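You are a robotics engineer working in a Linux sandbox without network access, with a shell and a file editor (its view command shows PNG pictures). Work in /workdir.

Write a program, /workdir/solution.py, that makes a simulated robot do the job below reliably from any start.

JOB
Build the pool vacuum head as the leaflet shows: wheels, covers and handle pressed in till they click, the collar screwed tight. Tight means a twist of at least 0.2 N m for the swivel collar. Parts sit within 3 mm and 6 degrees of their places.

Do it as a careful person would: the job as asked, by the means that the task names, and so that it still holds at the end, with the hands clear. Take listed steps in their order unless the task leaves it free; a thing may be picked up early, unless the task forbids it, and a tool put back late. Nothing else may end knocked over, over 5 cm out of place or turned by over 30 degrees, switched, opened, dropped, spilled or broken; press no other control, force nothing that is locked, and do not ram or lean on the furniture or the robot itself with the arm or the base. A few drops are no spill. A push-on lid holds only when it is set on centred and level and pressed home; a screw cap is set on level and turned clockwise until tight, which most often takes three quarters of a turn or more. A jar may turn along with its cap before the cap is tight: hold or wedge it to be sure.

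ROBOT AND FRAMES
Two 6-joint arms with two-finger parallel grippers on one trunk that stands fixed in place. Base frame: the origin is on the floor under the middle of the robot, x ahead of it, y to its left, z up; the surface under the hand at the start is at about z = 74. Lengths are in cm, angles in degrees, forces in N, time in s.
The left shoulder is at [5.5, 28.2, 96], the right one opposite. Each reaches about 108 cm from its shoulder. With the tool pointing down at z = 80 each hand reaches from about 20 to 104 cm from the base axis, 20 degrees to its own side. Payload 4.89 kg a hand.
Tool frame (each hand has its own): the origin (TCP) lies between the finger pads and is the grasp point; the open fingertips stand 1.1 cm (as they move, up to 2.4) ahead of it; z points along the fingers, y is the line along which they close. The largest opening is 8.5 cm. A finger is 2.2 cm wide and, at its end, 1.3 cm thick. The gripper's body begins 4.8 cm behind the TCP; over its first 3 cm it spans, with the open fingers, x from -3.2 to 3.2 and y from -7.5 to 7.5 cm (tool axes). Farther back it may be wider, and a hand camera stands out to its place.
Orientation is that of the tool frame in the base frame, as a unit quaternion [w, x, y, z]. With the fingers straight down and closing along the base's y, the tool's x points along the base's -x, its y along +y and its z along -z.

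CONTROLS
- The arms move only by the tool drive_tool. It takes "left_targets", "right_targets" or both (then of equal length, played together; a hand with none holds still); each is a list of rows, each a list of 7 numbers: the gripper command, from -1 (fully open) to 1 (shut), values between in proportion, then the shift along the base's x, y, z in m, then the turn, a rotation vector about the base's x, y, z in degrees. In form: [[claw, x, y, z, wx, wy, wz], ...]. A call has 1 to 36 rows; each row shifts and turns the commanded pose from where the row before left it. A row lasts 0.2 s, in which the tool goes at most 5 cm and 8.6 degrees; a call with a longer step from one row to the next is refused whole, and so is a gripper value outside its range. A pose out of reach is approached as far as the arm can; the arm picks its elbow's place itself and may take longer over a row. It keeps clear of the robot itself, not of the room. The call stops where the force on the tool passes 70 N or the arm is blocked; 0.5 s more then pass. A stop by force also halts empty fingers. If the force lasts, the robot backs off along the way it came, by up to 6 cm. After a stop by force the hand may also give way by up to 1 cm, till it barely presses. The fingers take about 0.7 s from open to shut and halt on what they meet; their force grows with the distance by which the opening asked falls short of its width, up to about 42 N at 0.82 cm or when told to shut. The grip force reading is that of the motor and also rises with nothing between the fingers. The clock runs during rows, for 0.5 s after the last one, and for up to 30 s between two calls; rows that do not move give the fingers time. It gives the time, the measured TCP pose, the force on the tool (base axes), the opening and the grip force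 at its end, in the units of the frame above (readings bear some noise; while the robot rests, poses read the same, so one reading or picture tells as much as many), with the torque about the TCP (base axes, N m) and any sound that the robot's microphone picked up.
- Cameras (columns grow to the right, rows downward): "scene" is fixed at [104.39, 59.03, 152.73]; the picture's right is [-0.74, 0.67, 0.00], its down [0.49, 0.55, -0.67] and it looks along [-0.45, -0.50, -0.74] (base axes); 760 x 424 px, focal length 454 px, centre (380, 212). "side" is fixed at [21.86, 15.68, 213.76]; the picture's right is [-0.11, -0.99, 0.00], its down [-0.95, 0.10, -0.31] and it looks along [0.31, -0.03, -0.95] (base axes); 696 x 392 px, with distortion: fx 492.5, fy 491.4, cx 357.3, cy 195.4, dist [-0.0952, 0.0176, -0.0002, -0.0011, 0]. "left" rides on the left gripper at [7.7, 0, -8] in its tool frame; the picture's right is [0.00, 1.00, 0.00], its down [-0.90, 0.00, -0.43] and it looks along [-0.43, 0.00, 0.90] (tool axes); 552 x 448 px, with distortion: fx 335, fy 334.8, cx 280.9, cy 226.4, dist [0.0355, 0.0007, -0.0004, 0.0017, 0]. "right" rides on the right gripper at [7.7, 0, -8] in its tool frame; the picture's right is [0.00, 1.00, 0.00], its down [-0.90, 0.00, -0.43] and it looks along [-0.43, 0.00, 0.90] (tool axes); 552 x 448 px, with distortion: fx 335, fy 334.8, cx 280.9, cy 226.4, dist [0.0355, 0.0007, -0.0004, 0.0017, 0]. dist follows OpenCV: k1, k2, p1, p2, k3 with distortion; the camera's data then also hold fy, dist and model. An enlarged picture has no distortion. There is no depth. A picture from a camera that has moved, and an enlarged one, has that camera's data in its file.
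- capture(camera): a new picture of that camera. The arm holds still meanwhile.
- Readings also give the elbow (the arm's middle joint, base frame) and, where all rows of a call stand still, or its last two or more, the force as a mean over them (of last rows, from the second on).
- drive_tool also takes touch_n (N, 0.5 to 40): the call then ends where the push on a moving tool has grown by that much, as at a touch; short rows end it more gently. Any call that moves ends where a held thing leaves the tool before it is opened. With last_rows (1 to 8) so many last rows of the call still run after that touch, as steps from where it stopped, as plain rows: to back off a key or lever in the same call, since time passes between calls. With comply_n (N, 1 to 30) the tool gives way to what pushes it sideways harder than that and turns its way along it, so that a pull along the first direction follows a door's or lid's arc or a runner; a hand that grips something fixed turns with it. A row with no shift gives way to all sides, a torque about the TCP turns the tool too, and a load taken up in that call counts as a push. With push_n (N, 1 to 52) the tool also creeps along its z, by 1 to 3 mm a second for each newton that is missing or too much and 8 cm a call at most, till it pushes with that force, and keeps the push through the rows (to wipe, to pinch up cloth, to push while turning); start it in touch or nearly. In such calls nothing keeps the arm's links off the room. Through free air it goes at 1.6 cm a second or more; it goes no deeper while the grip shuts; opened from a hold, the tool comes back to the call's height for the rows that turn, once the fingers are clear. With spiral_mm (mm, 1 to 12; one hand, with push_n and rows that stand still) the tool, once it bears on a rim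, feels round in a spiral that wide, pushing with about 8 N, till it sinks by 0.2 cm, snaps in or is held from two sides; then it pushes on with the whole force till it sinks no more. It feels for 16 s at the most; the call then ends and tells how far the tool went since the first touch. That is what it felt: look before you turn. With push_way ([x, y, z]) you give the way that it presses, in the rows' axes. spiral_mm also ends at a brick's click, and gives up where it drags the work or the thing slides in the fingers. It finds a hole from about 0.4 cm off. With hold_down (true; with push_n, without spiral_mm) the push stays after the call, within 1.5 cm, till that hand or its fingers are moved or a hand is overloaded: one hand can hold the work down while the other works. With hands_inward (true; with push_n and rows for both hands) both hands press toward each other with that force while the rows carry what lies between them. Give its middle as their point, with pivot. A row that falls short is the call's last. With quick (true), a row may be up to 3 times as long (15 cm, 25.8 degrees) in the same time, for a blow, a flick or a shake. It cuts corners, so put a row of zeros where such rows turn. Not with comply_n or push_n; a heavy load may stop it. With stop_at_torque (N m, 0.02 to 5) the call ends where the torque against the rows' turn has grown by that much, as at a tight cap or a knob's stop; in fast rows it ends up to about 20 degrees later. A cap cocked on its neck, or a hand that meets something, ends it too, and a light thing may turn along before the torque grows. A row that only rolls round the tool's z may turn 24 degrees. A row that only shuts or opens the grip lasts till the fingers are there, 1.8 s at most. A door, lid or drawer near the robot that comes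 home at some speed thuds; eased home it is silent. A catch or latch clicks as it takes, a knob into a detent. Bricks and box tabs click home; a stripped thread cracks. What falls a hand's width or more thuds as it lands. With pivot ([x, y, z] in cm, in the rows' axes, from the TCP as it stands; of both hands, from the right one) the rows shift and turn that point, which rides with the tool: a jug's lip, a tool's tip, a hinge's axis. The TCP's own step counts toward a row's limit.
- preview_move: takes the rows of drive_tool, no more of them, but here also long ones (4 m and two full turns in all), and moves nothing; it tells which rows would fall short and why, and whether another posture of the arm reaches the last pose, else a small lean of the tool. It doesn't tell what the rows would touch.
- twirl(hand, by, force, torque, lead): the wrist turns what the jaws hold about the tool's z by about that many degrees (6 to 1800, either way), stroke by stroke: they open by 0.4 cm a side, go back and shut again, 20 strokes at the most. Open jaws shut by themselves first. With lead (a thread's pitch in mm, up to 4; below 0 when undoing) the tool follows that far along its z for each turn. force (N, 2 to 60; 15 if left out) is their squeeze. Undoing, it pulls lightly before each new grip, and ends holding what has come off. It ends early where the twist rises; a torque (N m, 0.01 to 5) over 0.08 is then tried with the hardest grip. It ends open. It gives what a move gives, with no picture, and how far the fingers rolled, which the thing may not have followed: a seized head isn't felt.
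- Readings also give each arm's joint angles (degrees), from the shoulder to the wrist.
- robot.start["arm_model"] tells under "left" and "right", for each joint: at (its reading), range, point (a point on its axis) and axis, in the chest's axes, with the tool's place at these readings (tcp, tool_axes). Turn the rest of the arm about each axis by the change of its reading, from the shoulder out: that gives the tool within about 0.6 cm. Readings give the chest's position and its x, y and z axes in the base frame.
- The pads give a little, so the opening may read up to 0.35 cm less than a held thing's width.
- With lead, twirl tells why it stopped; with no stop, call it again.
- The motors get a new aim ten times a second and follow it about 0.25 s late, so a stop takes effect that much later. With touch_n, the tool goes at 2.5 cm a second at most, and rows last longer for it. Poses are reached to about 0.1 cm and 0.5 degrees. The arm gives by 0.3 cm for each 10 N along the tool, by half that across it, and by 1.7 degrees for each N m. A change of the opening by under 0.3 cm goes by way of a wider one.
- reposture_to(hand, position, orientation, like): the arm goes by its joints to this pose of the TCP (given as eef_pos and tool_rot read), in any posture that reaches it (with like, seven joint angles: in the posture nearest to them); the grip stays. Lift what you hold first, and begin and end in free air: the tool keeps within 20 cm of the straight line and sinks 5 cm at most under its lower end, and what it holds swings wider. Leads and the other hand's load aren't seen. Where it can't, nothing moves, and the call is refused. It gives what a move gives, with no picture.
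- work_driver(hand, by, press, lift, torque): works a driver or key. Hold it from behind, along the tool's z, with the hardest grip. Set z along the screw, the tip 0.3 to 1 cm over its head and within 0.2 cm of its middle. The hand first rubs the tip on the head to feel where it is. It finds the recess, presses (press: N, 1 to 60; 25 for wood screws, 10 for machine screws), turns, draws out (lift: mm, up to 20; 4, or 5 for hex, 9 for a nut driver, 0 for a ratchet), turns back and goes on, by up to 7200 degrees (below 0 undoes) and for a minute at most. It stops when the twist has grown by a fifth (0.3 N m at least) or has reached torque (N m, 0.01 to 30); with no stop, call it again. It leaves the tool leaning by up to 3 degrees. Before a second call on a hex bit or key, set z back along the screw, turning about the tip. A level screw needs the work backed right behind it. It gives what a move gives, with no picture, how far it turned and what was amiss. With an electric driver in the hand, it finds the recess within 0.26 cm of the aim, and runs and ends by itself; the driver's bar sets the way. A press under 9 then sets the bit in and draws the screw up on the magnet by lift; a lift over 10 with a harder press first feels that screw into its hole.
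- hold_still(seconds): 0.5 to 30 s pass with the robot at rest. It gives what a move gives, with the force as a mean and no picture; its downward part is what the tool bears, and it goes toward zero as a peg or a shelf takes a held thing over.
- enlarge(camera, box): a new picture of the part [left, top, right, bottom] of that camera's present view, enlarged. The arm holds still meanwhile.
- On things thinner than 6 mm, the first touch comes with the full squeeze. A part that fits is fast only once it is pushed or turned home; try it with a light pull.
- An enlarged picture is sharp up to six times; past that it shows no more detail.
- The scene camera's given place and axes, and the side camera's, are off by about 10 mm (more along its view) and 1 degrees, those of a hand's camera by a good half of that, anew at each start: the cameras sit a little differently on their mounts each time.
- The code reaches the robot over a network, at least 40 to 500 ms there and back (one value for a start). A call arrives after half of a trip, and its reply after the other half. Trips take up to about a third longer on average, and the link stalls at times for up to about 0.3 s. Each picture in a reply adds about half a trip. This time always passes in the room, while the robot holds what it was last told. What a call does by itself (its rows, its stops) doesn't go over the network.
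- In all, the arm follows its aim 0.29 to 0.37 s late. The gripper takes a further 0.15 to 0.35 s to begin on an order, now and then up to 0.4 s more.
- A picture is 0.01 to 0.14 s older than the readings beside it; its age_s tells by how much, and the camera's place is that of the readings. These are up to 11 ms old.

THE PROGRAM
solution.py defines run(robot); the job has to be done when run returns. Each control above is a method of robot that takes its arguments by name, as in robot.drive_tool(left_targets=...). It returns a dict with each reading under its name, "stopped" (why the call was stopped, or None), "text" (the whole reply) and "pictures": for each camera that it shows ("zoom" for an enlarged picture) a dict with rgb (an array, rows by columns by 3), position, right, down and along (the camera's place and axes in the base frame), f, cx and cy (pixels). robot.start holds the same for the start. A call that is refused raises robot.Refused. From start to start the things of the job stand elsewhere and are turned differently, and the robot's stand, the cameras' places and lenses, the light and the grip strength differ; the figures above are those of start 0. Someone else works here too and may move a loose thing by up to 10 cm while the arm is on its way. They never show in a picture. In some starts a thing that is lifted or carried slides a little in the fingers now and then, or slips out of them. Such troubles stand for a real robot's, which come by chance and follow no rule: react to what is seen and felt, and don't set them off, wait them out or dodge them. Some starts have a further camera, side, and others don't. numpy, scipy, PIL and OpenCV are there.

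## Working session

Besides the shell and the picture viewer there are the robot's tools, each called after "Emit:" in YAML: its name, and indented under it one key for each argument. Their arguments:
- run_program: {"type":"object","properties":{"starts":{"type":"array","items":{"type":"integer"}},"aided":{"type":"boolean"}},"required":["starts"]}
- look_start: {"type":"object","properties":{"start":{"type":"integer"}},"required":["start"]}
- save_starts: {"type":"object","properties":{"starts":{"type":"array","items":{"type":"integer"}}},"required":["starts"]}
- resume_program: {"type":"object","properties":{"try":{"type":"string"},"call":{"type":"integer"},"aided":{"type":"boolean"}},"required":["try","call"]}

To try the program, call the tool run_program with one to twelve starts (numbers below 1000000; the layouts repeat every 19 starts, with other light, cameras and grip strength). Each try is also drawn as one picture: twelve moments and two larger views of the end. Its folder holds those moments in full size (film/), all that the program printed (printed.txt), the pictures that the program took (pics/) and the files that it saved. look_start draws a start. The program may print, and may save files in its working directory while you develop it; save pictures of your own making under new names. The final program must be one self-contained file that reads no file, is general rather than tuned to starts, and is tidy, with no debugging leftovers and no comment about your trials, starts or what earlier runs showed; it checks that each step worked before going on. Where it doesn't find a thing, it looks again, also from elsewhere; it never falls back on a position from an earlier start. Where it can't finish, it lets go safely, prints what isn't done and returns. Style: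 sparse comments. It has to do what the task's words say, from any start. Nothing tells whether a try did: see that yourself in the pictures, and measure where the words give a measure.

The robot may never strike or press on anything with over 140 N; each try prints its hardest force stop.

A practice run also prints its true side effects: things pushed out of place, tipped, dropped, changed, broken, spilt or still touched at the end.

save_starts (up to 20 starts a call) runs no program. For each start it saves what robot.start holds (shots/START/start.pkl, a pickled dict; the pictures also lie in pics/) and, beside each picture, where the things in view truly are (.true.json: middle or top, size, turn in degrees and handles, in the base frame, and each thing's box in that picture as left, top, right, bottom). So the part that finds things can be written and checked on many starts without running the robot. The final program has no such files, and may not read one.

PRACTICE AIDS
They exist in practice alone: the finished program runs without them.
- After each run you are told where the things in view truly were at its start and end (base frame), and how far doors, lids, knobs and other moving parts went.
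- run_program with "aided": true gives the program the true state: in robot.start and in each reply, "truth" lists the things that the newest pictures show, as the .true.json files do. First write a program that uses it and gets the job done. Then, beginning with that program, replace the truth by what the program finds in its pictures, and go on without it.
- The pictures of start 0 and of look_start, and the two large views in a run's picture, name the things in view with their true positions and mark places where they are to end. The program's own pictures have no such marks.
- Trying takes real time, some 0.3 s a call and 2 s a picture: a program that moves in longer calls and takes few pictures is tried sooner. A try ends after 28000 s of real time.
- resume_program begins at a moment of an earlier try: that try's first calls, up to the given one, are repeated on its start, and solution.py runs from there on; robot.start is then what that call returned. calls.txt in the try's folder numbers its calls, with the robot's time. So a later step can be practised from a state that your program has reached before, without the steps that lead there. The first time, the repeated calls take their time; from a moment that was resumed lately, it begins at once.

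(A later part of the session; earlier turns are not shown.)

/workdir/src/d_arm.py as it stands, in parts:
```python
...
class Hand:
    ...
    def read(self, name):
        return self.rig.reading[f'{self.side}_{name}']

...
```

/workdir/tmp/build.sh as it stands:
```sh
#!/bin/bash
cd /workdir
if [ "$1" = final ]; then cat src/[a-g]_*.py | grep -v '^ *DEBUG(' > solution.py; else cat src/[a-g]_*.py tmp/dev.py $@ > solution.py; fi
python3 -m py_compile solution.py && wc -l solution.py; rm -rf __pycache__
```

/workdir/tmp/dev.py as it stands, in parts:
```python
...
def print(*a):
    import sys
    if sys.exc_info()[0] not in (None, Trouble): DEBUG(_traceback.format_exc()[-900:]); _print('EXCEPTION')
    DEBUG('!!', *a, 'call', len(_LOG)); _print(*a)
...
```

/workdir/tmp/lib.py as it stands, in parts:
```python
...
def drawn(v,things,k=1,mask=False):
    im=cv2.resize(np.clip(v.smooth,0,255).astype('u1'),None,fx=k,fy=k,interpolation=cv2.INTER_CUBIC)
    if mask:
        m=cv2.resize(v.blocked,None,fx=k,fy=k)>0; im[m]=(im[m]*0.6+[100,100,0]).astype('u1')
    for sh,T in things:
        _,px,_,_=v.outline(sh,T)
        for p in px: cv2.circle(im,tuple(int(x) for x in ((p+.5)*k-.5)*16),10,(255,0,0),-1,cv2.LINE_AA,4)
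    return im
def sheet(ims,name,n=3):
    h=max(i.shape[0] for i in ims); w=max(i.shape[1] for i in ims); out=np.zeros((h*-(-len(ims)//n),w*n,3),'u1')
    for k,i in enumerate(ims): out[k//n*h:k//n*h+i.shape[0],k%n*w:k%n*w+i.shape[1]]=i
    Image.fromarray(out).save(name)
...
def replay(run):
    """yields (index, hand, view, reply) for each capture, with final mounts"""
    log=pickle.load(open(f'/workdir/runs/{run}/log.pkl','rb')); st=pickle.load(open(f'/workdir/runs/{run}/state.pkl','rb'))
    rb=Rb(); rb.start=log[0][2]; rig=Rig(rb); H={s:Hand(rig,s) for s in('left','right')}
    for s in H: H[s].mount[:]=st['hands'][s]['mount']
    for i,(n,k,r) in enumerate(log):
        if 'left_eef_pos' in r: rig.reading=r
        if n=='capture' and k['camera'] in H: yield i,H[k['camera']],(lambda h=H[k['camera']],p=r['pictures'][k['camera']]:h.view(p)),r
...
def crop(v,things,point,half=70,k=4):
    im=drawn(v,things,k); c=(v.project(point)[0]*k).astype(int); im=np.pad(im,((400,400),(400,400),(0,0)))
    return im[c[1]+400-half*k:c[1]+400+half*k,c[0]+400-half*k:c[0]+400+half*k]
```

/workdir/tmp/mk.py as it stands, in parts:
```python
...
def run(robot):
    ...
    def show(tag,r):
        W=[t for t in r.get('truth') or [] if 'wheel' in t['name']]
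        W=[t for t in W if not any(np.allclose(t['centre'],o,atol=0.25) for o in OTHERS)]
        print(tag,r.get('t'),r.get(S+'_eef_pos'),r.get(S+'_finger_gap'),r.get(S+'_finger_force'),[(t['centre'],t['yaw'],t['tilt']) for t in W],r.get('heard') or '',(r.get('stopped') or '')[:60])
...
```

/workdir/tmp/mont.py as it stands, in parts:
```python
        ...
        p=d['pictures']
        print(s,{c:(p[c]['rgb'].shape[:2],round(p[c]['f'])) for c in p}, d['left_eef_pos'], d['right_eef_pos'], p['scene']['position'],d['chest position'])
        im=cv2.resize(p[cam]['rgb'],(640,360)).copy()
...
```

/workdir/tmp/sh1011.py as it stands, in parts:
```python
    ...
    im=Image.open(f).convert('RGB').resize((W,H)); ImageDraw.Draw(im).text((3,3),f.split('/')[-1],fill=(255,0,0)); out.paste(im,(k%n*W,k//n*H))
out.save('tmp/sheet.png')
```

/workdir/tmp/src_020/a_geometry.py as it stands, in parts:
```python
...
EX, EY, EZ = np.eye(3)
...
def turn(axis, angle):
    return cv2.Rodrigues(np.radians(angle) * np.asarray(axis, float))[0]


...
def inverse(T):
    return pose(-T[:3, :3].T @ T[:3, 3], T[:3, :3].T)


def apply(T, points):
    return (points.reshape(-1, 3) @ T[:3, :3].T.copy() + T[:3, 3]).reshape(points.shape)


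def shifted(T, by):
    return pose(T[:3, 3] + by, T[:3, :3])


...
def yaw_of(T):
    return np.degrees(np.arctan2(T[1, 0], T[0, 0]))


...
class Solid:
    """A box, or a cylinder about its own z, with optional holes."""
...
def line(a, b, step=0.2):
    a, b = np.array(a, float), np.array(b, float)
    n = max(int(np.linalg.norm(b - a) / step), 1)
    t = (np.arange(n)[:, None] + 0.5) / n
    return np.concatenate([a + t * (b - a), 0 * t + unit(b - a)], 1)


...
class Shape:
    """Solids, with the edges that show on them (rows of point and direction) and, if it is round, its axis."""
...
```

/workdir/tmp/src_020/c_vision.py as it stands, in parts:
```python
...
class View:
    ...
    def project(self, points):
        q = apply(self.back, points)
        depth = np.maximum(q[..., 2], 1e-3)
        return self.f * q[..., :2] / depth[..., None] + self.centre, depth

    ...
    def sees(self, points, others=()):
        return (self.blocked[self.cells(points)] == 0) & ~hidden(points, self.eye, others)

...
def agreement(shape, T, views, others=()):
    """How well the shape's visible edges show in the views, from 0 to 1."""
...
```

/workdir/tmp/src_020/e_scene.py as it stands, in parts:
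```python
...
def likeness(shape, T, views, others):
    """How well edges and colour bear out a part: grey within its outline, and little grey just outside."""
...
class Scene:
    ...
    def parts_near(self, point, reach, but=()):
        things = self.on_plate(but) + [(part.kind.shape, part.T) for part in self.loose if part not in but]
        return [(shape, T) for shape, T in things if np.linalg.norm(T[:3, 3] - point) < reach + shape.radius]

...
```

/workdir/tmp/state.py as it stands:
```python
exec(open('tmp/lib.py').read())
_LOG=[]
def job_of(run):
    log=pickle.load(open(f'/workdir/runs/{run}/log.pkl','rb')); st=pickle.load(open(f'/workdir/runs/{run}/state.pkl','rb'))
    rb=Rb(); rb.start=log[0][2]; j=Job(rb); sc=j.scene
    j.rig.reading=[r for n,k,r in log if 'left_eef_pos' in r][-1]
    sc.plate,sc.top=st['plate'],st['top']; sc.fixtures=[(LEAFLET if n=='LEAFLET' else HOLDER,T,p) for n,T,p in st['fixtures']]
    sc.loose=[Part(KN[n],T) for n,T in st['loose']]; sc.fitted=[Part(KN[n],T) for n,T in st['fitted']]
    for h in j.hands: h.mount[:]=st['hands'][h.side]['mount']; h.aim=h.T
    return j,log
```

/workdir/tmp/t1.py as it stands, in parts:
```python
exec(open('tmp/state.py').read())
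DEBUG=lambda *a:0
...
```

Emit:
resume_program:
  try: "025_start2022"
  call: 116
  aided: true

```text
start 2022: the program ran to its end; ended at 218 s after 10 calls; force stops 0; side effects: none; picture: runs/026_start2022/film.png
truly, at the start (base frame, cm): vacuum plate middle [68.8, -2.8, 75.8], turned -94.0 degrees; steel weight middle [57.8, -25.5, 74.9], turned 129.0 degrees; steel weight middle [56.6, -19.6, 74.9], turned 125.0 degrees; steel weight middle [81.5, -14.8, 74.9], turned -114.0 degrees; steel weight middle [89.9, -26.1, 74.9], turned 60.0 degrees; hose swivel middle [90.5, -0.6, 76.0], turned 146.0 degrees; vacuum wheel middle [58.5, 28.8, 76.0], turned 19.0 degrees; vacuum wheel middle [67.5, 40.0, 76.0], turned -150.0 degrees; vacuum wheel middle [58.4, 18.9, 76.0], turned -120.0 degrees; vacuum wheel middle [88.4, 18.1, 76.0], turned 160.0 degrees; weight cover middle [92.9, -17.7, 75.1], turned 93.0 degrees; weight cover middle [62.8, -44.7, 75.1], turned 172.0 degrees; swivel collar middle [75.2, -28.2, 74.9], turned 129.0 degrees; pole handle middle [94.9, 8.2, 79.9], turned -106.0 degrees; parts holder middle [73.8, 26.0, 74.6], turned -90.0 degrees
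truly, at the end (base frame, cm): vacuum plate middle [68.8, -2.8, 75.8], turned -94.0 degrees; steel weight middle [57.8, -25.5, 74.9], turned 129.0 degrees; steel weight middle [56.6, -19.6, 74.9], turned 125.0 degrees; steel weight middle [81.5, -14.8, 74.9], turned -114.0 degrees; steel weight middle [89.9, -26.1, 74.9], turned 60.0 degrees; hose swivel middle [90.5, -0.6, 76.0], turned 146.0 degrees; vacuum wheel middle [74.4, 48.6, 75.5], turned -17.0 degrees; vacuum wheel middle [67.7, 39.9, 76.0], turned -150.0 degrees; vacuum wheel middle [63.9, -16.5, 76.1], turned -94.0 degrees; vacuum wheel middle [71.9, -17.0, 76.1], turned 87.0 degrees; weight cover middle [92.9, -17.7, 75.1], turned 93.0 degrees; weight cover middle [62.8, -44.7, 75.1], turned 172.0 degrees; swivel collar middle [75.2, -28.2, 74.9], turned 129.0 degrees; pole handle middle [94.9, 8.2, 79.9], turned -106.0 degrees; parts holder middle [73.8, 26.0, 74.6], turned -90.0 degrees
row 210.8 [58.6, 28.92, 80.9] 3.92 33.5 [([58.4, 28.9, 79.0], 19.0, 1)]  
row 211.6 [58.66, 28.98, 83.89] 3.92 33.6 [([58.5, 28.9, 81.9], 19.0, 1)]  
row 212.5 [62.06, 28.88, 83.87] 3.92 33.6 [([61.8, 28.8, 81.9], 19.0, 1)]  
row 213.4 [65.38, 28.93, 83.89] 3.44 2.1 [([71.2, 31.6, 77.3], 66.0, 62)]  
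row 214.5 [68.29, 28.89, 83.87] 0.02 27.0 [([74.7, 48.5, 75.5], -17.0, 104)]  stopped in row 1 (left hand): the held thing left the tool; 
pic None None None None [([74.7, 48.5, 75.5], -17.0, 104)]  
pic None None None None [([74.7, 48.5, 75.5], -17.0, 104)]  
end 218.2 [68.27, 28.88, 83.88] 0.02 27.1 [([74.4, 48.6, 75.5], -17.0, 104)]
```

```bash
cd /workdir; tmp/build.sh; grep -n 'seed' runs/025_start2028/debug.txt | sed -n 14,32p | cut -c1-150; cat > tmp/e.py <<'EOF'
exec(open('tmp/state.py').read())
run='025_start2028'; j,log=job_of(run); sc=j.scene
print([T[:3,3].round(1) for s,T,_ in sc.fixtures],[yaw_of(T) for s,T,_ in sc.fixtures])
P=np.array([98.1,5.7,75.5]); ims=[]; VS=[]
for i,h,mk,r in replay(run):
    if 55<i<162:
        v=mk()
        if v.sees(P[None]).all() or 0:
            px=v.project(P)[0]
            print(i,h.side,v.eye.round(0),np.linalg.norm(v.eye-P).round(0),px.round(0))
            im=crop(v,[],P,60,2); cv2.putText(im,str(i),(4,16),0,0.6,(255,255,0),2); ims.append(im)
sheet(ims[:20],'tmp/sheet.png',5)
EOF
python3 tmp/e.py
```

```text
1823 solution.py
29:seed [96.66  5.19] 2 [(0.29, 'wheel'), (0.27, 'wheel'), (0.18, 'wheel'), (0.18, 'wheel')]
30:seed [96.31  5.08] 3 [(0.23, 'wheel'), (0.21, 'wheel'), (0.19, 'wheel'), (0.19, 'wheel')]
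49:seed [96.42  6.07] 3 [(0.3, 'wheel'), (0.3, 'wheel'), (0.26, 'wheel'), (0.25, 'wheel')]
50:seed [67.14 -3.9 ] 3 [(0.16, 'wheel'), (0.16, 'wheel'), (0.15, 'wheel'), (0.15, 'wheel')]
51:seed [96.52  5.09] 3 [(0.25, 'wheel'), (0.25, 'wheel'), (0.24, 'wheel'), (0.21, 'wheel')]
52:seed [101.25  13.69] 3 [(0.14, 'wheel'), (0.11, 'wheel'), (0.11, 'wheel'), (0.11, 'wheel')]
53:seed [67.14 -4.9 ] 3 [(0.11, 'wheel'), (0.1, 'wheel'), (0.1, 'wheel'), (0.09, 'wheel')]
54:seed [96.67  6.47] 2 [(0.25, 'wheel'), (0.22, 'wheel'), (0.19, 'wheel'), (0.19, 'wheel')]
55:seed [93.25  2.49] 3 [(0.11, 'wheel'), (0.05, 'wheel'), (0.05, 'wheel'), (0.04, 'wheel')]
56:seed [96.54  5.94] 3 [(0.22, 'wheel'), (0.21, 'wheel'), (0.21, 'wheel'), (0.2, 'wheel')]
57:seed [98.91 -5.12] 3 [(0.17, 'wheel'), (0.15, 'wheel'), (0.14, 'wheel'), (0.14, 'wheel')]
58:seed [96.41  6.02] 3 [(0.2, 'wheel'), (0.2, 'wheel'), (0.2, 'wheel'), (0.19, 'wheel')]
59:seed [96.43  6.58] 3 [(0.2, 'wheel'), (0.2, 'wheel'), (0.17, 'wheel'), (0.16, 'wheel')]
61:seed [96.49  5.94] 3 [(0.32, 'wheel'), (0.32, 'wheel'), (0.31, 'wheel'), (0.29, 'wheel')]
62:seed [96.32  5.38] 3 [(0.24, 'wheel'), (0.24, 'wheel'), (0.23, 'wheel'), (0.23, 'wheel')]
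63:seed [101.96  14.1 ] 2 [(0.09, 'wheel'), (0.09, 'wheel'), (0.09, 'wheel'), (0.08, 'wheel')]
64:seed [96.89  6.51] 3 [(0.28, 'wheel'), (0.25, 'wheel'), (0.25, 'wheel'), (0.23, 'wheel')]
65:seed [91.32 -3.34] 1 [(0.09, 'wheel'), (0.08, 'wheel'), (0.0, 'wheel'), (0.0, 'wheel')]
66:seed [93.04  2.33] 3 [(0.08, 'wheel'), (0.07, 'wheel'), (0.06, 'wheel'), (0.06, 'wheel')]
[array([103.,  -9.,  74.]), array([78.7, 16. , 74. ])] [12.231520569952224, 89.93634521329254]
57 right [ 75.  -3. 101.] 35.0 [248. 339.]
59 right [73. 16. 97.] 34.0 [395. 272.]
61 right [ 90. -15.  97.] 31.0 [125. 228.]
63 right [80. -3. 97.] 29.0 [274. 237.]
65 right [ 73.  11. 105.] 39.0 [284. 232.]
67 right [ 87. -17. 104.] 39.0 [268. 233.]
95 left [85. 15. 94.] 24.0 [135. 209.]
107 left [ 55.   1. 113.] 58.0 [314. 372.]
109 left [ 74.   3. 113.] 45.0 [300. 271.]
111 left [ 79.  24. 113.] 46.0 [132. 237.]
118 right [ 79. -26. 114.] 53.0 [535. 232.]
124 right [80. -2. 97.] 29.0 [265. 234.]
126 right [ 72.  12. 104.] 39.0 [278. 236.]
128 right [ 87. -17. 104.] 38.0 [264. 226.]
137 left [83. 19. 97.] 29.0 [185. 227.]
141 left [85.  6. 96.] 25.0 [205. 169.]
143 left [79. 13. 96.] 29.0 [283. 246.]
145 left [88. 22. 96.] 29.0 [297. 244.]
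147 left [79.  0. 96.] 29.0 [272. 242.]
149 left [76. 10. 96.] 30.0 [342. 259.]
151 left [85. 19. 96.] 28.0 [359. 226.]
153 left [76. -3. 96.] 32.0 [307. 276.]
155 left [82.  3. 96.] 26.0 [418. 175.]
157 left [86. 24. 96.] 30.0 [325. 168.]
159 left [ 68. -13.  96.] 41.0 [377. 240.]
161 left [ 55.   1. 113.] 58.0 [315. 371.]
```

View /workdir/tmp/sheet.png

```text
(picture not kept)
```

```bash
cd /workdir; cat src/c_vision.py
```

```text
# ---------------------------------------------------------------- vision

class View:
    """A picture without distortion; mount is the camera's offset from its stated place, blockers are in the way."""

    def __init__(self, picture, mount, blockers=()):
        rgb = picture['rgb']
        self.f, self.centre = picture['f'], np.array([picture['cx'], picture['cy']])
        if picture.get('dist') is not None:
            lens = np.array([[self.f, 0, picture['cx']], [0, picture.get('fy', self.f), picture['cy']], [0, 0, 1]])
            plain = lens.copy()
            plain[1, 1] = self.f
            maps = cv2.initUndistortRectifyMap(lens, np.array(picture['dist'], float), None, plain,
                                               rgb.shape[1::-1], cv2.CV_32FC1)
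            rgb = cv2.remap(rgb, *maps, cv2.INTER_LINEAR, borderMode=cv2.BORDER_REPLICATE)
        self.smooth = cv2.GaussianBlur(rgb.astype(np.float32), (0, 0), 0.8)
        self.size = np.array(rgb.shape[1::-1])
        u, _, vt = np.linalg.svd(np.stack([picture[k] for k in ('right', 'down', 'along')], 1))
        self.stated = pose(picture['position'], u @ vt)
        self.mount = mount
        self.blockers = blockers
        self.update()

    def update(self):
        self.T = self.stated @ self.mount
        self.back, self.eye = inverse(self.T), self.T[:3, 3]
        self.blocked = self.silhouette(self.blockers)
        self.blocked[:6], self.blocked[-6:], self.blocked[:, :6], self.blocked[:, -6:] = 1, 1, 1, 1

    def silhouette(self, bodies):
        """A mask of the convex bodies, each given by points."""
        mask = np.zeros(self.size[::-1], np.uint8)
        for points in bodies:
            pixels, depth = self.project(points)
            if (depth > 2).any():
                cv2.fillConvexPoly(mask, cv2.convexHull(pixels[depth > 2].round().astype(np.int32)), 1)
        return mask

    def colours(self):
        """Masks of the colours, judged against the green of the table."""
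        light = np.log(self.smooth + 8)
        green = light[..., 1] - (light[..., 0] + light[..., 2]) / 2
        sample = self.smooth[(green > 0.08) & (np.abs(light[..., 2] - light[..., 0]) < 0.3)][::7]
        table = np.median(sample, 0) + 8 if len(sample) else np.array([130.0, 150, 130])
        cool = (self.smooth[..., 2] + 8) * table[0] / table[2] - (self.smooth[..., 0] + 8)
        blue, wood = cool > 30, (cool < -20) & (cool < -0.25 * self.smooth[..., 0])
        grey = (green < 0.55 * np.log(table[1] / np.sqrt(table[0] * table[2]))) & ~blue & ~wood
        return {'blue': blue, 'wood': wood, 'grey': grey, 'table': ~(grey | blue | wood),
                'white': grey & (self.smooth[..., 1] > table[1])}

    def edge_distances(self):
        """For each of eight directions of the normal, each pixel's distance to such an edge."""
        dx, dy = (cv2.Sobel(self.smooth, cv2.CV_32F, k, 1 - k) for k in (1, 0))
        edges = cv2.Canny(dx.astype(np.int16), dy.astype(np.int16), 20, 36, L2gradient=True) > 0
        twice = np.arctan2(2 * (dx * dy).sum(2), (dx * dx - dy * dy).sum(2))
        chosen = [edges & (np.cos(twice - k * np.pi / 4) > 0.75) for k in range(8)]
        distances = [cv2.distanceTransform(np.uint8(~mask), cv2.DIST_L2, 3) for mask in chosen]
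        return np.uint8(np.minimum(distances, 255).round())

    def project(self, points):
        q = apply(self.back, points)
        depth = np.maximum(q[..., 2], 1e-3)
        return self.f * q[..., :2] / depth[..., None] + self.centre, depth

    def rays(self, pixels):
        flat = (pixels - self.centre) / self.f
        return np.concatenate([flat, np.ones_like(flat[..., :1])], -1) @ self.T[:3, :3].T

    def cells(self, points):
        """Row and column of each point; those outside the picture fall on its blocked border."""
        pixels = np.clip(self.project(points)[0] + 0.5, 0, self.size - 1).astype(int)
        return pixels[..., 1], pixels[..., 0]

    def sees(self, points, others=()):
        return (self.blocked[self.cells(points)] == 0) & ~hidden(points, self.eye, others)

    def outline(self, shape, T, others=()):
        """Visible edge points of a shape: own coordinates, pixels, normals in the picture, cm per pixel."""
        edges = shape.outline(apply(inverse(T), self.eye))
        edges = edges[self.sees(apply(T, edges[:, :3]), others)]
        pixels, depth = self.project(apply(T, edges[:, :3]))
        ahead, _ = self.project(apply(T, edges[:, :3] + 0.01 * edges[:, 3:]))
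        return edges[:, :3], pixels, unit(ahead - pixels)[:, ::-1] * [1, -1], depth / self.f

    def sample(self, image, pixels):
        pixels = pixels.astype(np.float32)
        return cv2.remap(image, pixels[..., 0], pixels[..., 1], cv2.INTER_LINEAR, borderMode=cv2.BORDER_REPLICATE)

    def nearest_edges(self, pixels, normals, reach):
        """For each pixel, the offset along its normal to the likeliest edge, and that edge's clearness."""
        count = int(min(np.ceil(reach.max()), 60)) + 2
        steps = np.arange(-count, count + 1.0)
        across = pixels[:, None] + steps[:, None] * normals[:, None]
        along = 1.5 * normals[:, None, ::-1] * [1, -1]
        lanes = [self.sample(self.smooth, across + k * along) for k in (-1, 0, 1)]
        slope = np.linalg.norm(np.gradient(sum(lanes) / 3, axis=1), axis=2)
        askew = np.linalg.norm(lanes[2] - lanes[0], axis=2) / 3
        peak = (slope[:, 1:-1] >= slope[:, :-2]) & (slope[:, 1:-1] > slope[:, 2:])
        clear = np.clip(slope - 1.5 * askew - 1.0, 0, None)[:, 1:-1]
        clear = peak * clear / (clear + 4)
        best = np.argmax(clear * np.exp(-(steps[1:-1] / reach[:, None]) ** 2), 1)
        rows = np.arange(len(pixels))
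        a, b, c = (slope[rows, best + k] for k in range(3))
        offset = steps[best + 1] + np.clip(0.5 * (a - c) / np.minimum(a - 2 * b + c, -1e-6), -0.5, 0.5)
        return offset, clear[rows, best] * (np.abs(offset) < 1.5 * reach)

    def match(self, shape, T, reach, others=()):
        """Edge points of the shape, each with the normal of the sight plane through its edge in the picture."""
        points, pixels, normals, scale = self.outline(shape, T, others)
        if not len(points):
            return points, points, scale, scale
        offset, clear = self.nearest_edges(pixels, normals, np.maximum(reach / scale, 1.5))
        found = pixels + offset[:, None] * normals
        planes = unit(np.cross(self.rays(found), self.rays(found + normals[:, ::-1] * [1, -1])))
        return points, planes, clear, scale


def edge_weights(miss, clear, scale, reach):
    spread = np.maximum(0.35 * reach, 0.7 * scale)
    return clear / (1 + (miss / spread) ** 2) ** 2 / (0.08 ** 2 + scale ** 2)


def stiffness(shift, tilt, R=np.eye(3)):
    """Weights that hold a pose within the given spreads along and about the axes R."""
    weights = np.zeros((6, 6))
    weights[:3, :3] = R @ np.diag(np.ones(3) / np.square(shift)) @ R.T
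    weights[3:, 3:] = R @ np.diag(np.ones(3) / np.radians(tilt) ** 2) @ R.T
    return weights


FREE = stiffness(2, 30)
LEVEL = stiffness((5, 5, 0.005), (0.02, 0.02, 60))
SETTLED = stiffness((1, 1, 0.08), 30)


def fit(shape, T, views, reaches, held=LEVEL, others=()):
    """Moves the pose till the shape's edges lie on the edges in the views."""
    start, spin = T, np.r_[0, 0, 0, T[:3, :3] @ shape.axis]
    held = held + 1e8 * np.outer(spin, spin)
    for reach in reaches:
        matches = [(view.eye, *view.match(shape, T, reach, others)) for view in views]
        for _ in range(4):
            drift = np.r_[T[:3, 3] - start[:3, 3], cv2.Rodrigues(T[:3, :3] @ start[:3, :3].T)[0].ravel()]
            H, g = held.copy(), held @ drift
            for eye, points, planes, clear, scale in matches:
                arms = points @ T[:3, :3].T
                miss = ((arms + T[:3, 3] - eye) * planes).sum(1)
                J = np.hstack([planes, np.cross(arms, planes)])
                JW = J.T * edge_weights(miss, clear, scale, reach)
                H, g = H + JW @ J, g + JW @ miss
            T = twisted(T, -np.linalg.solve(H, g))
    return T


def search(shape, poses, shifts, views, others=(), slack=0.4):
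    """Tries each pose at each shift against the edges in the views; the best first, as (score, pose)."""
    found = []
    for T in poses:
        total, count = np.zeros(len(shifts)), 10
        for view in views:
            outline = view.outline(shape, T, others)
            points, _, normals, scale = (rows[::len(rows) // int(15 * shape.radius + 20) + 1] for rows in outline)
            way = np.rint(np.arctan2(normals[:, 1], normals[:, 0]) * 8 / np.pi).astype(int) % 8
            rows, columns = view.cells(apply(T, points) + shifts[:, None])
            miss = view.edge_distances[way, rows, columns] * scale
            total += np.maximum(1 - (miss / np.hypot(slack, 1.5 * scale)) ** 2, 0).sum(1)
            count += len(points)
        found.append((total.max() / count, shifted(T, shifts[total.argmax()])))
    return sorted(found, key=lambda item: -item[0])


def agreement(shape, T, views, others=()):
    """How well the shape's visible edges show in the views, from 0 to 1."""
    total, count = 0.0, 20
    for view in views:
        points, planes, clear, scale = view.match(shape, T, 0.08, others)
        miss = ((apply(T, points) - view.eye) * planes).sum(1)
        total += (np.minimum(1.5 * clear, 1) * np.exp(-0.5 * (miss / np.maximum(0.06, scale)) ** 2)).sum()
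        count += len(points)
    return total / count


def calibrate(shape, poses, views):
    """From a level shape's pose as each view shows it: its true pose, and the camera's mount."""
    mount, T = views[0].mount, pose(poses[0][:3, 3], turn(EZ, yaw_of(poses[0])))
    prior = np.zeros((12, 12))
    prior[:6, :6], prior[6:, 6:] = stiffness(5, (0.02, 0.02, 60)), stiffness(1, 1)
    for reach in (None, 0.2, 0.12, 0.08):
        matches = []
        for view, seen_at in zip(views, poses):
            points, planes, clear, scale = view.match(shape, T if reach else seen_at, reach or 0.1)
            matches.append((view, points, planes @ view.T[:3, :3], clear, scale))
        for _ in range(4):
            drift = np.r_[np.zeros(6), mount[:3, 3], cv2.Rodrigues(mount[:3, :3])[0].ravel()]
            H, g = prior.copy(), prior @ drift
            for view, points, planes, clear, scale in matches:
                camera, R = view.stated @ mount, view.stated[:3, :3]
                planes = planes @ camera[:3, :3].T
                arms = points @ T[:3, :3].T
                sights = arms + T[:3, 3] - camera[:3, 3]
                miss = (sights * planes).sum(1)
                J = np.hstack([planes, np.cross(arms, planes), -planes @ R, -np.cross(sights, planes) @ R])
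                JW = J.T * edge_weights(miss, clear, scale, reach or 10)
                H, g = H + JW @ J, g + JW @ miss
            step = -np.linalg.solve(H, g)
            T = twisted(T, step[:6])
            mount[:] = twisted(mount, step[6:])
        for view in views:
            view.update()
    return T


def ground_plan(views, colour, grid, masks=None):
    """For each point of the grid, the share of the views seeing it that show the colour there."""
    shown, seen = np.zeros((2, *grid.shape[:2]), np.float32)
    for view, mask in zip(views, masks or [view.blocked for view in views]):
        cells = view.cells(grid)
        visible = mask[cells] == 0
        seen += visible
        shown += visible & view.colours[colour][cells]
    return shown / (seen + 0.3)


def level_grid(centre, span, step):
    points = centre + lattice((span, span, 0), step)
    return points.reshape(int(np.sqrt(len(points))), -1, 3)


def sweep(views, marks, centre, span, yaws, step=1.0):
    """The level pose near centre whose marks (colour, weight, points) best show their colours, with its score."""
    reach = int(span / step)
    rim = int(max(np.linalg.norm(points[:, :2], axis=1).max() for _, _, points in marks) / step) + 1
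    scores = np.zeros((len(yaws), 2 * reach + 1, 2 * reach + 1), np.float32)
    for colour, weight, points in marks:
        for z in np.unique(points[:, 2]):
            grid = level_grid(centre + z * EZ, (reach + rim) * step, step)
            plan = weight / len(points) * ground_plan(views, colour, grid)
            for score, yaw in zip(scores, yaws):
                for i, j, _ in np.rint(points[points[:, 2] == z] @ turn(EZ, yaw).T / step).astype(int) + rim:
                    score += plan[i:i + 2 * reach + 1, j:j + 2 * reach + 1]
    k, i, j = np.unravel_index(scores.argmax(), scores.shape)
    return pose(centre + step * np.array([i - reach, j - reach, 0]), turn(EZ, yaws[k])), scores.max()
```

```bash
cd /workdir; sed -n '/^class Solid/,$p' src/a_geometry.py; cat > tmp/e.py <<'EOF'
exec(open('tmp/state.py').read())
run='025_start2028'; j,log=job_of(run); sc=j.scene
V={i:mk() for i,h,mk,r in replay(run) if i in (57,59,61,63,65,67,95,111,137,145,124,126,128)}
P=np.array([98.1,5.7,75.5])
for ids in ((57,59,61),(63,65,67),(124,126,128),(61,95,137,145)):
    views=[V[i] for i in ids]; others=sc.parts_near(P,6)
    best=[]
    for T in WHEEL.headings[2]:
        T=fit(WHEEL.shape,shifted(T,P*[1,1,0]+sc.table*EZ),views,(0.4,0.25,0.15),LEVEL,others)
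        best.append((agreement(WHEEL.shape,T,views,others),likeness(WHEEL.shape,T,views,others),T))
    a,l,T=max(best,key=lambda b:b[0]); print(ids,round(a,2),round(l,2),T[:3,3].round(2),T[:3,0].round(2))
print(apply(inverse(sc.fixtures[0][1]),T[:3,3]))
sheet([cv2.resize(drawn(V[i],[(WHEEL.shape,T)]+[(LEAFLET,sc.fixtures[0][1])],2),None,fx=.55,fy=.55,interpolation=cv2.INTER_AREA) for i in (61,95,111,145)],'tmp/sheet.png',2)
EOF
python3 tmp/e.py
```

```text
class Solid:
    """A box, or a cylinder about its own z, with optional holes."""

    def __init__(self, half, at=(0, 0, 0), R=None, holes=()):
        self.round = len(half) == 2
        self.half = np.array([half[0], *half] if self.round else half, float)
        self.T = pose(at, R)
        self.back = inverse(self.T)
        self.holes = holes

    def span(self, starts, end):
        a = self.back[:3, :3] @ starts.T + self.back[:3, 3:]
        d = apply(self.back, end)[:, None] - a + 1e-9
        half = self.half[:, None]
        t0, t1 = (-half - a) / d, (half - a) / d
        low, high = np.minimum(t0, t1).max(0), np.maximum(t0, t1).min(0)
        if self.round:
            dd = d[0] ** 2 + d[1] ** 2
            mid = -(a[0] * d[0] + a[1] * d[1]) / dd
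            reach = np.sqrt(np.maximum(mid ** 2 - (a[0] ** 2 + a[1] ** 2 - half[0] ** 2) / dd, 0))
            low, high = np.maximum(low, mid - reach), np.minimum(high, mid + reach)
        return np.maximum(low, 0), np.minimum(high, 1)

    def crossing(self, starts, end):
        """The share of each line from starts to end that runs through the solid."""
        low, high = self.span(starts, end)
        share = np.maximum(high - low, 0)
        for hole in self.holes:
            a, b = hole.span(starts, end)
            share -= np.maximum(np.minimum(high, b) - np.maximum(low, a), 0)
        return share

    def distance(self, points):
        q = np.abs(self.back[:3, :3] @ points.T + self.back[:3, 3:])
        q = np.array([np.hypot(q[0], q[1]), q[2]]) - self.half[1:, None] if self.round else q - self.half[:, None]
        d = np.sqrt((np.maximum(q, 0) ** 2).sum(0)) + np.minimum(q.max(0), 0)
        for hole in self.holes:
            d = np.maximum(d, -hole.distance(points))
        return d

    def skin(self, step):
        """Points on the outer surface."""
        x, y, z = (np.linspace(-h, h, int(2 * h / step) + 2) for h in self.half)
        points = np.stack(np.meshgrid(x, y, z), -1).reshape(-1, 3)
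        points = points[(np.abs(points) > self.half - 1e-6).any(1)]
        if self.round:
            flat = points[:, :2]
            flat *= np.abs(flat).max(1, keepdims=True) / (np.linalg.norm(flat, axis=1, keepdims=True) + 1e-9)
        return apply(self.T, points)


def line(a, b, step=0.2):
    a, b = np.array(a, float), np.array(b, float)
    n = max(int(np.linalg.norm(b - a) / step), 1)
    t = (np.arange(n)[:, None] + 0.5) / n
    return np.concatenate([a + t * (b - a), 0 * t + unit(b - a)], 1)


def ring(radius, at, R=np.eye(3), step=0.2):
    t = np.linspace(0, 2 * np.pi, int(2 * np.pi * radius / step), endpoint=False)
    c, s, o = np.cos(t), np.sin(t), 0 * t
    return np.hstack([radius * np.stack([c, s, o], 1) @ R.T + at, np.stack([-s, c, o], 1) @ R.T])


def rectangle(hx, hy, at, corner=0.1, step=0.2):
    sides = [line((corner - hx, s * hy, 0), (hx - corner, s * hy, 0), step) for s in (-1, 1)]
    sides += [line((s * hx, corner - hy, 0), (s * hx, hy - corner, 0), step) for s in (-1, 1)]
    return np.vstack(sides) + [*at, 0, 0, 0]


def box_edges(hx, hy, hz, at=(0, 0, 0)):
    posts = [line((x, y, 0.1 - hz), (x, y, hz - 0.1)) for x in (-hx, hx) for y in (-hy, hy)]
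    return np.vstack(posts + [rectangle(hx, hy, (0, 0, z)) for z in (-hz, hz)]) + [*at, 0, 0, 0]


def hidden(points, eye, things):
    """Which of the points lie behind one of the things, given as (shape, pose)."""
    flags = np.zeros(len(points), bool)
    for shape, T in things:
        flags |= shape.hides(apply(inverse(T), points), apply(inverse(T), eye))
    return flags


class Shape:
    """Solids, with the edges that show on them (rows of point and direction) and, if it is round, its axis."""

    def __init__(self, solids, edges=(), barrels=(), axis=np.zeros(3), step=0.8):
        self.solids, self.axis, self.riders = solids, axis, ()
        self.edges = np.vstack([np.zeros((0, 6)), *edges])
        self.barrels = barrels
        self.skins = [solid.skin(step) for solid in solids]
        self.skin = np.vstack(self.skins)
        self.radius = np.linalg.norm(self.skin, axis=1).max()
        self.bounds = self.skin.min(0), self.skin.max(0)

    def carrying(self, riders):
        """The same shape with others, given as (shape, pose in its frame), that hide some of its edges."""
        loaded = copy.copy(self)
        loaded.riders = riders
        return loaded

    def hides(self, points, eye):
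        share = np.max([s.crossing(points, eye) for s in self.solids], 0)
        return (share * np.linalg.norm(points - eye, axis=1) > 0.2) | hidden(points, eye, self.riders)

    def distance(self, points):
        return np.min([s.distance(points) for s in self.solids], 0)

    def lowest(self, T):
        return (T[..., 2, :3] @ self.skin.T).min(-1) + T[..., 2, 3]

    def room(self, T, obstacles):
        """The least gap, up to 2, to obstacles given as rows of point and padding."""
        points, pads = apply(inverse(T), obstacles[:, :3]), obstacles[:, 3]
        near = np.maximum(self.bounds[0] - points, points - self.bounds[1]).T.max(0) < pads + 2
        return (self.distance(points[near]) - pads[near]).min(initial=2)

    def outline(self, eye):
        """The edges seen from eye, with the flanks of the round parts."""
        edges = [self.edges]
        for barrel in self.barrels:
            r, _, h = barrel.half
            x, y, _ = apply(barrel.back, eye)
            if np.hypot(x, y) > 1.5 * r:
                for side in (-1, 1):
                    t = np.arctan2(y, x) + side * np.arccos(r / np.hypot(x, y))
                    ends = apply(barrel.T, np.array([[r * np.cos(t), r * np.sin(t), z] for z in (-h, h)]))
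                    edges.append(line(*ends))
        edges = np.vstack(edges)
        along_sight = np.abs((unit(edges[:, :3] - eye) * edges[:, 3:]).sum(1))
        return edges[(along_sight < 0.95) & ~self.hides(edges[:, :3], eye)]
(57, 59, 61) 0.5 0.32 [98.1   5.74 75.49] [ 0.47 -0.13 -0.87]
(63, 65, 67) 0.58 0.33 [98.14  5.74 75.49] [ 0.47 -0.13 -0.87]
(124, 126, 128) 0.59 0.34 [98.12  5.74 75.49] [ 0.47 -0.13 -0.87]
(61, 95, 137, 145) 0.53 0.37 [98.09  5.58 75.49] [ 0.42 -0.24 -0.87]
[-1.73147657 15.32145407  1.49387769]
```

View /workdir/tmp/sheet.png

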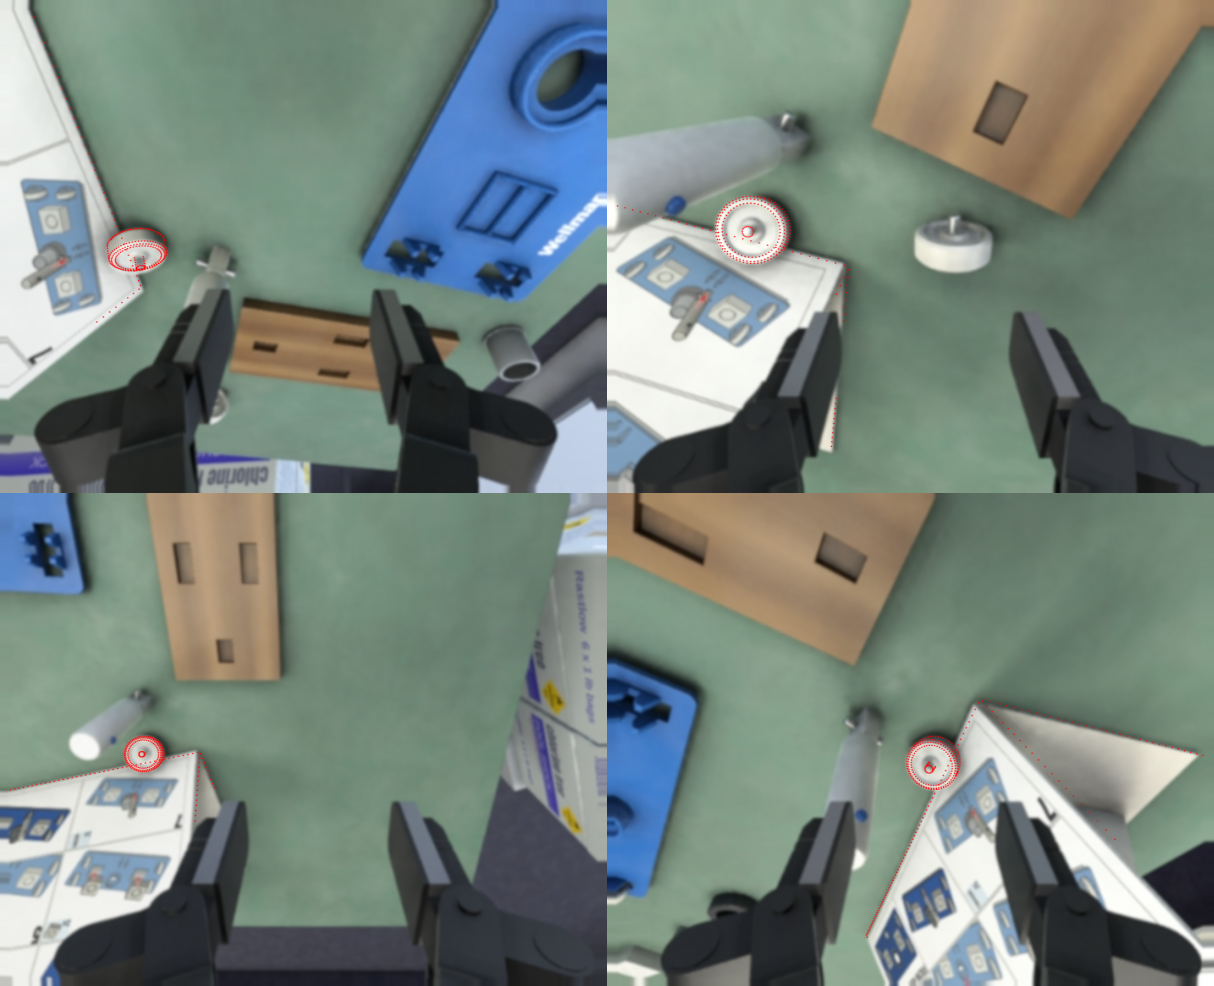

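```bash
cd /workdir; cat > tmp/e.py <<'EOF'
exec(open('tmp/state.py').read())
def leaf(a,w=21):
    R = turn(EY, a)
    edges = [line((0, -w, 0.1), (0, w, 0.1), 0.6)]
    edges += [line((0, y, 0), end + [0, y, 0], 0.6) for y in (-w, w) for end in (34 * R[:, 2], 20 * EX)]
    return Shape([Solid((0.15, w, 17.3), R @ [0.15, 0, 17.3], R), Solid((10, w, 0.1), (10, 0, 0.1))], edges, step=1.5)
for run in ('025_start2028','025_start2023','025_start2031','025_start2033','025_start2026'):
    j,log=job_of(run); sc=j.scene; T=sc.fixtures[0][1]
    V=[mk() for i,h,mk,r in replay(run) if i<(160 if '2028' in run else 38)]
    V=[v for v in V if v.sees(apply(T,LEAFLET.edges[:,:3])).mean()>0.3][:14]
    out=[]
    for a in (24,26,27,28,29,30,31,32):
        S=leaf(a); U=fit(S,T,V,(0.5,0.25)); out.append(round(agreement(S,U,V),2))
    print(run,len(V),out,(U[:3,3]-T[:3,3]).round(2))
EOF
python3 tmp/e.py
```

```text
025_start2028 14 [0.65, 0.66, 0.65, 0.63, 0.61, 0.58, 0.57, 0.57] [ 0.21 -0.05  0.  ]
025_start2023 5 [0.5, 0.5, 0.51, 0.51, 0.51, 0.52, 0.52, 0.52] [-0.07  0.05  0.  ]
025_start2031 4 [0.5, 0.51, 0.51, 0.51, 0.51, 0.51, 0.51, 0.51] [-0.01  0.03 -0.  ]
025_start2033 3 [0.61, 0.63, 0.62, 0.6, 0.57, 0.55, 0.53, 0.52] [-0.02 -0.03  0.  ]
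025_start2026 3 [0.44, 0.42, 0.43, 0.43, 0.42, 0.41, 0.41, 0.42] [ 0.02 -0.04 -0.  ]
```

```bash
cd /workdir; cat > tmp/e.py <<'EOF'
exec(open('tmp/state.py').read())
run='025_start2027'; j,log=job_of(run)
for i in range(74,84):
    n,k,r=log[i]; print(i,n,r.get('t'),r.get('right_eef_pos'),r.get('right_ft_force'),r.get('heard'),(r.get('stopped') or '')[:50])
ims=[]
for i,h,mk,r in replay(run):
    if i in(73,76,83): ims.append(np.clip(mk().smooth,0,255).astype('u1')); print(i,h.side)
sheet(ims,'tmp/sheet.png',3)
EOF
python3 tmp/e.py; sed -i "s/if 'wheel' in t\['name'\]\]/if 'wheel' in t['name'] or 'handle' in t['name']]/" tmp/mk.py; python3 tmp/mk.py 025_start2027 80 steps
```

```text
74 drive_tool 149.7 [38.01, -54.13, 105.05] [-0.4, 0.8, -0.3] None 
75 drive_tool 155.9 [65.03, 31.39, 85.92] [-0.3, 0.2, -0.2] None 
76 capture None None None None 
77 drive_tool 157.6 [65.0, 31.49, 82.11] [-0.8, 1.0, -1.2] None 
78 drive_tool 160.6 [65.05, 31.41, 77.85] [0.1, 1.0, -0.5] None 
79 drive_tool 162.9 [65.05, 31.42, 77.87] [-0.5, -0.5, 1.1] None 
80 drive_tool 167.0 [63.98, 13.14, 91.38] [-0.2, 0.7, -0.4] thud, thud stopped in row 17 (right hand): the held thing lef
81 drive_tool 168.7 [63.97, 13.28, 91.42] [0.8, 0.5, -0.3] thud 
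82 drive_tool 172.7 [38.07, -54.09, 105.01] [0.3, 0.4, -0.3] None 
83 drive_tool 176.3 [38.06, -54.14, 105.02] [0.5, 0.8, 0.0] None 
73 left
76 right
```

Emit:
resume_program:
  try: "025_start2027"
  call: 79
  aided: true

```text
start 2027: the program ran to its end; ended at 166 s after 11 calls; force stops 0; side effects: vac wheel1 is still touched; picture: runs/027_start2027/film.png
truly, at the start (base frame, cm): vacuum plate middle [59.2, -7.6, 75.8], turned -91.0 degrees; steel weight middle [62.6, -52.5, 74.9], turned -168.0 degrees; steel weight middle [68.1, -32.9, 74.9], turned -115.0 degrees; steel weight middle [75.5, -27.8, 74.9], turned 113.0 degrees; steel weight middle [75.0, -35.1, 74.9], turned 159.0 degrees; hose swivel middle [80.4, -8.7, 76.0], turned -110.0 degrees; vacuum wheel middle [54.9, 17.4, 76.0], turned -122.0 degrees; vacuum wheel middle [65.1, 32.1, 76.0], turned -178.0 degrees; vacuum wheel middle [73.7, 0.5, 76.0], turned -174.0 degrees; vacuum wheel middle [71.6, 32.7, 76.0], turned -94.0 degrees; weight cover middle [85.1, -29.7, 75.1], turned -131.0 degrees; weight cover middle [82.9, -39.8, 75.1], turned -14.0 degrees; swivel collar middle [87.0, -19.1, 74.9], turned -7.0 degrees; pole handle middle [55.6, 31.5, 79.9], turned 122.0 degrees; parts holder middle [68.8, 21.0, 74.6], turned -90.0 degrees
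truly, at the end (base frame, cm): vacuum plate middle [59.3, -7.6, 75.8], turned -91.0 degrees; steel weight middle [62.6, -52.5, 74.9], turned -168.0 degrees; steel weight middle [68.1, -32.9, 74.9], turned -115.0 degrees; steel weight middle [75.5, -27.8, 74.9], turned 113.0 degrees; steel weight middle [75.0, -35.1, 74.9], turned 159.0 degrees; hose swivel middle [80.4, -8.7, 76.0], turned -110.0 degrees; vacuum wheel middle [63.0, -21.7, 76.1], turned -91.0 degrees; vacuum wheel middle [64.8, 28.8, 89.4], turned 171.0 degrees; vacuum wheel middle [55.0, -21.5, 76.1], turned -91.0 degrees; vacuum wheel middle [55.5, 6.5, 76.1], turned -91.0 degrees; weight cover middle [85.1, -29.7, 75.1], turned -131.0 degrees; weight cover middle [82.9, -39.8, 75.1], turned -14.0 degrees; swivel collar middle [87.0, -19.1, 74.9], turned -7.0 degrees; pole handle middle [55.6, 31.5, 79.9], turned 122.0 degrees; parts holder middle [68.8, 21.0, 74.6], turned -90.0 degrees
row 156.6 [65.04, 31.33, 81.27] 3.9 33.9 [([65.0, 32.2, 79.4], -178.0, 0), ([55.6, 31.5, 79.9], 122.0, 0)]  
row 157.7 [65.04, 31.41, 84.66] 3.9 34.2 [([65.0, 32.2, 82.8], -178.0, 0), ([55.6, 31.5, 79.9], 122.0, 0)]  
row 158.7 [65.12, 31.32, 87.95] 3.9 34.1 [([65.1, 32.2, 86.0], -178.0, 0), ([55.6, 31.5, 79.9], 122.0, 0)]  
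row 159.7 [64.99, 31.36, 91.28] 3.9 33.9 [([65.0, 32.2, 89.4], -178.0, 0), ([55.6, 31.5, 79.9], 122.0, 0)]  
row 160.8 [64.97, 29.67, 91.34] 3.9 33.7 [([64.9, 30.4, 89.4], 177.0, 3), ([55.6, 31.5, 79.9], 122.0, 0)]  
row 161.8 [64.84, 28.02, 91.39] 3.9 33.8 [([64.8, 28.8, 89.5], 171.0, 6), ([55.6, 31.5, 79.9], 122.0, 0)]  
pic None None None None [([64.8, 28.8, 89.4], 171.0, 6), ([55.6, 31.5, 79.9], 122.0, 0)]  
pic None None None None [([64.8, 28.8, 89.4], 171.0, 6), ([55.6, 31.5, 79.9], 122.0, 0)]  
end 166.0 [64.86, 28.02, 91.34] 3.9 33.9 [([64.8, 28.8, 89.4], 171.0, 6), ([55.6, 31.5, 79.9], 122.0, 0)]
```

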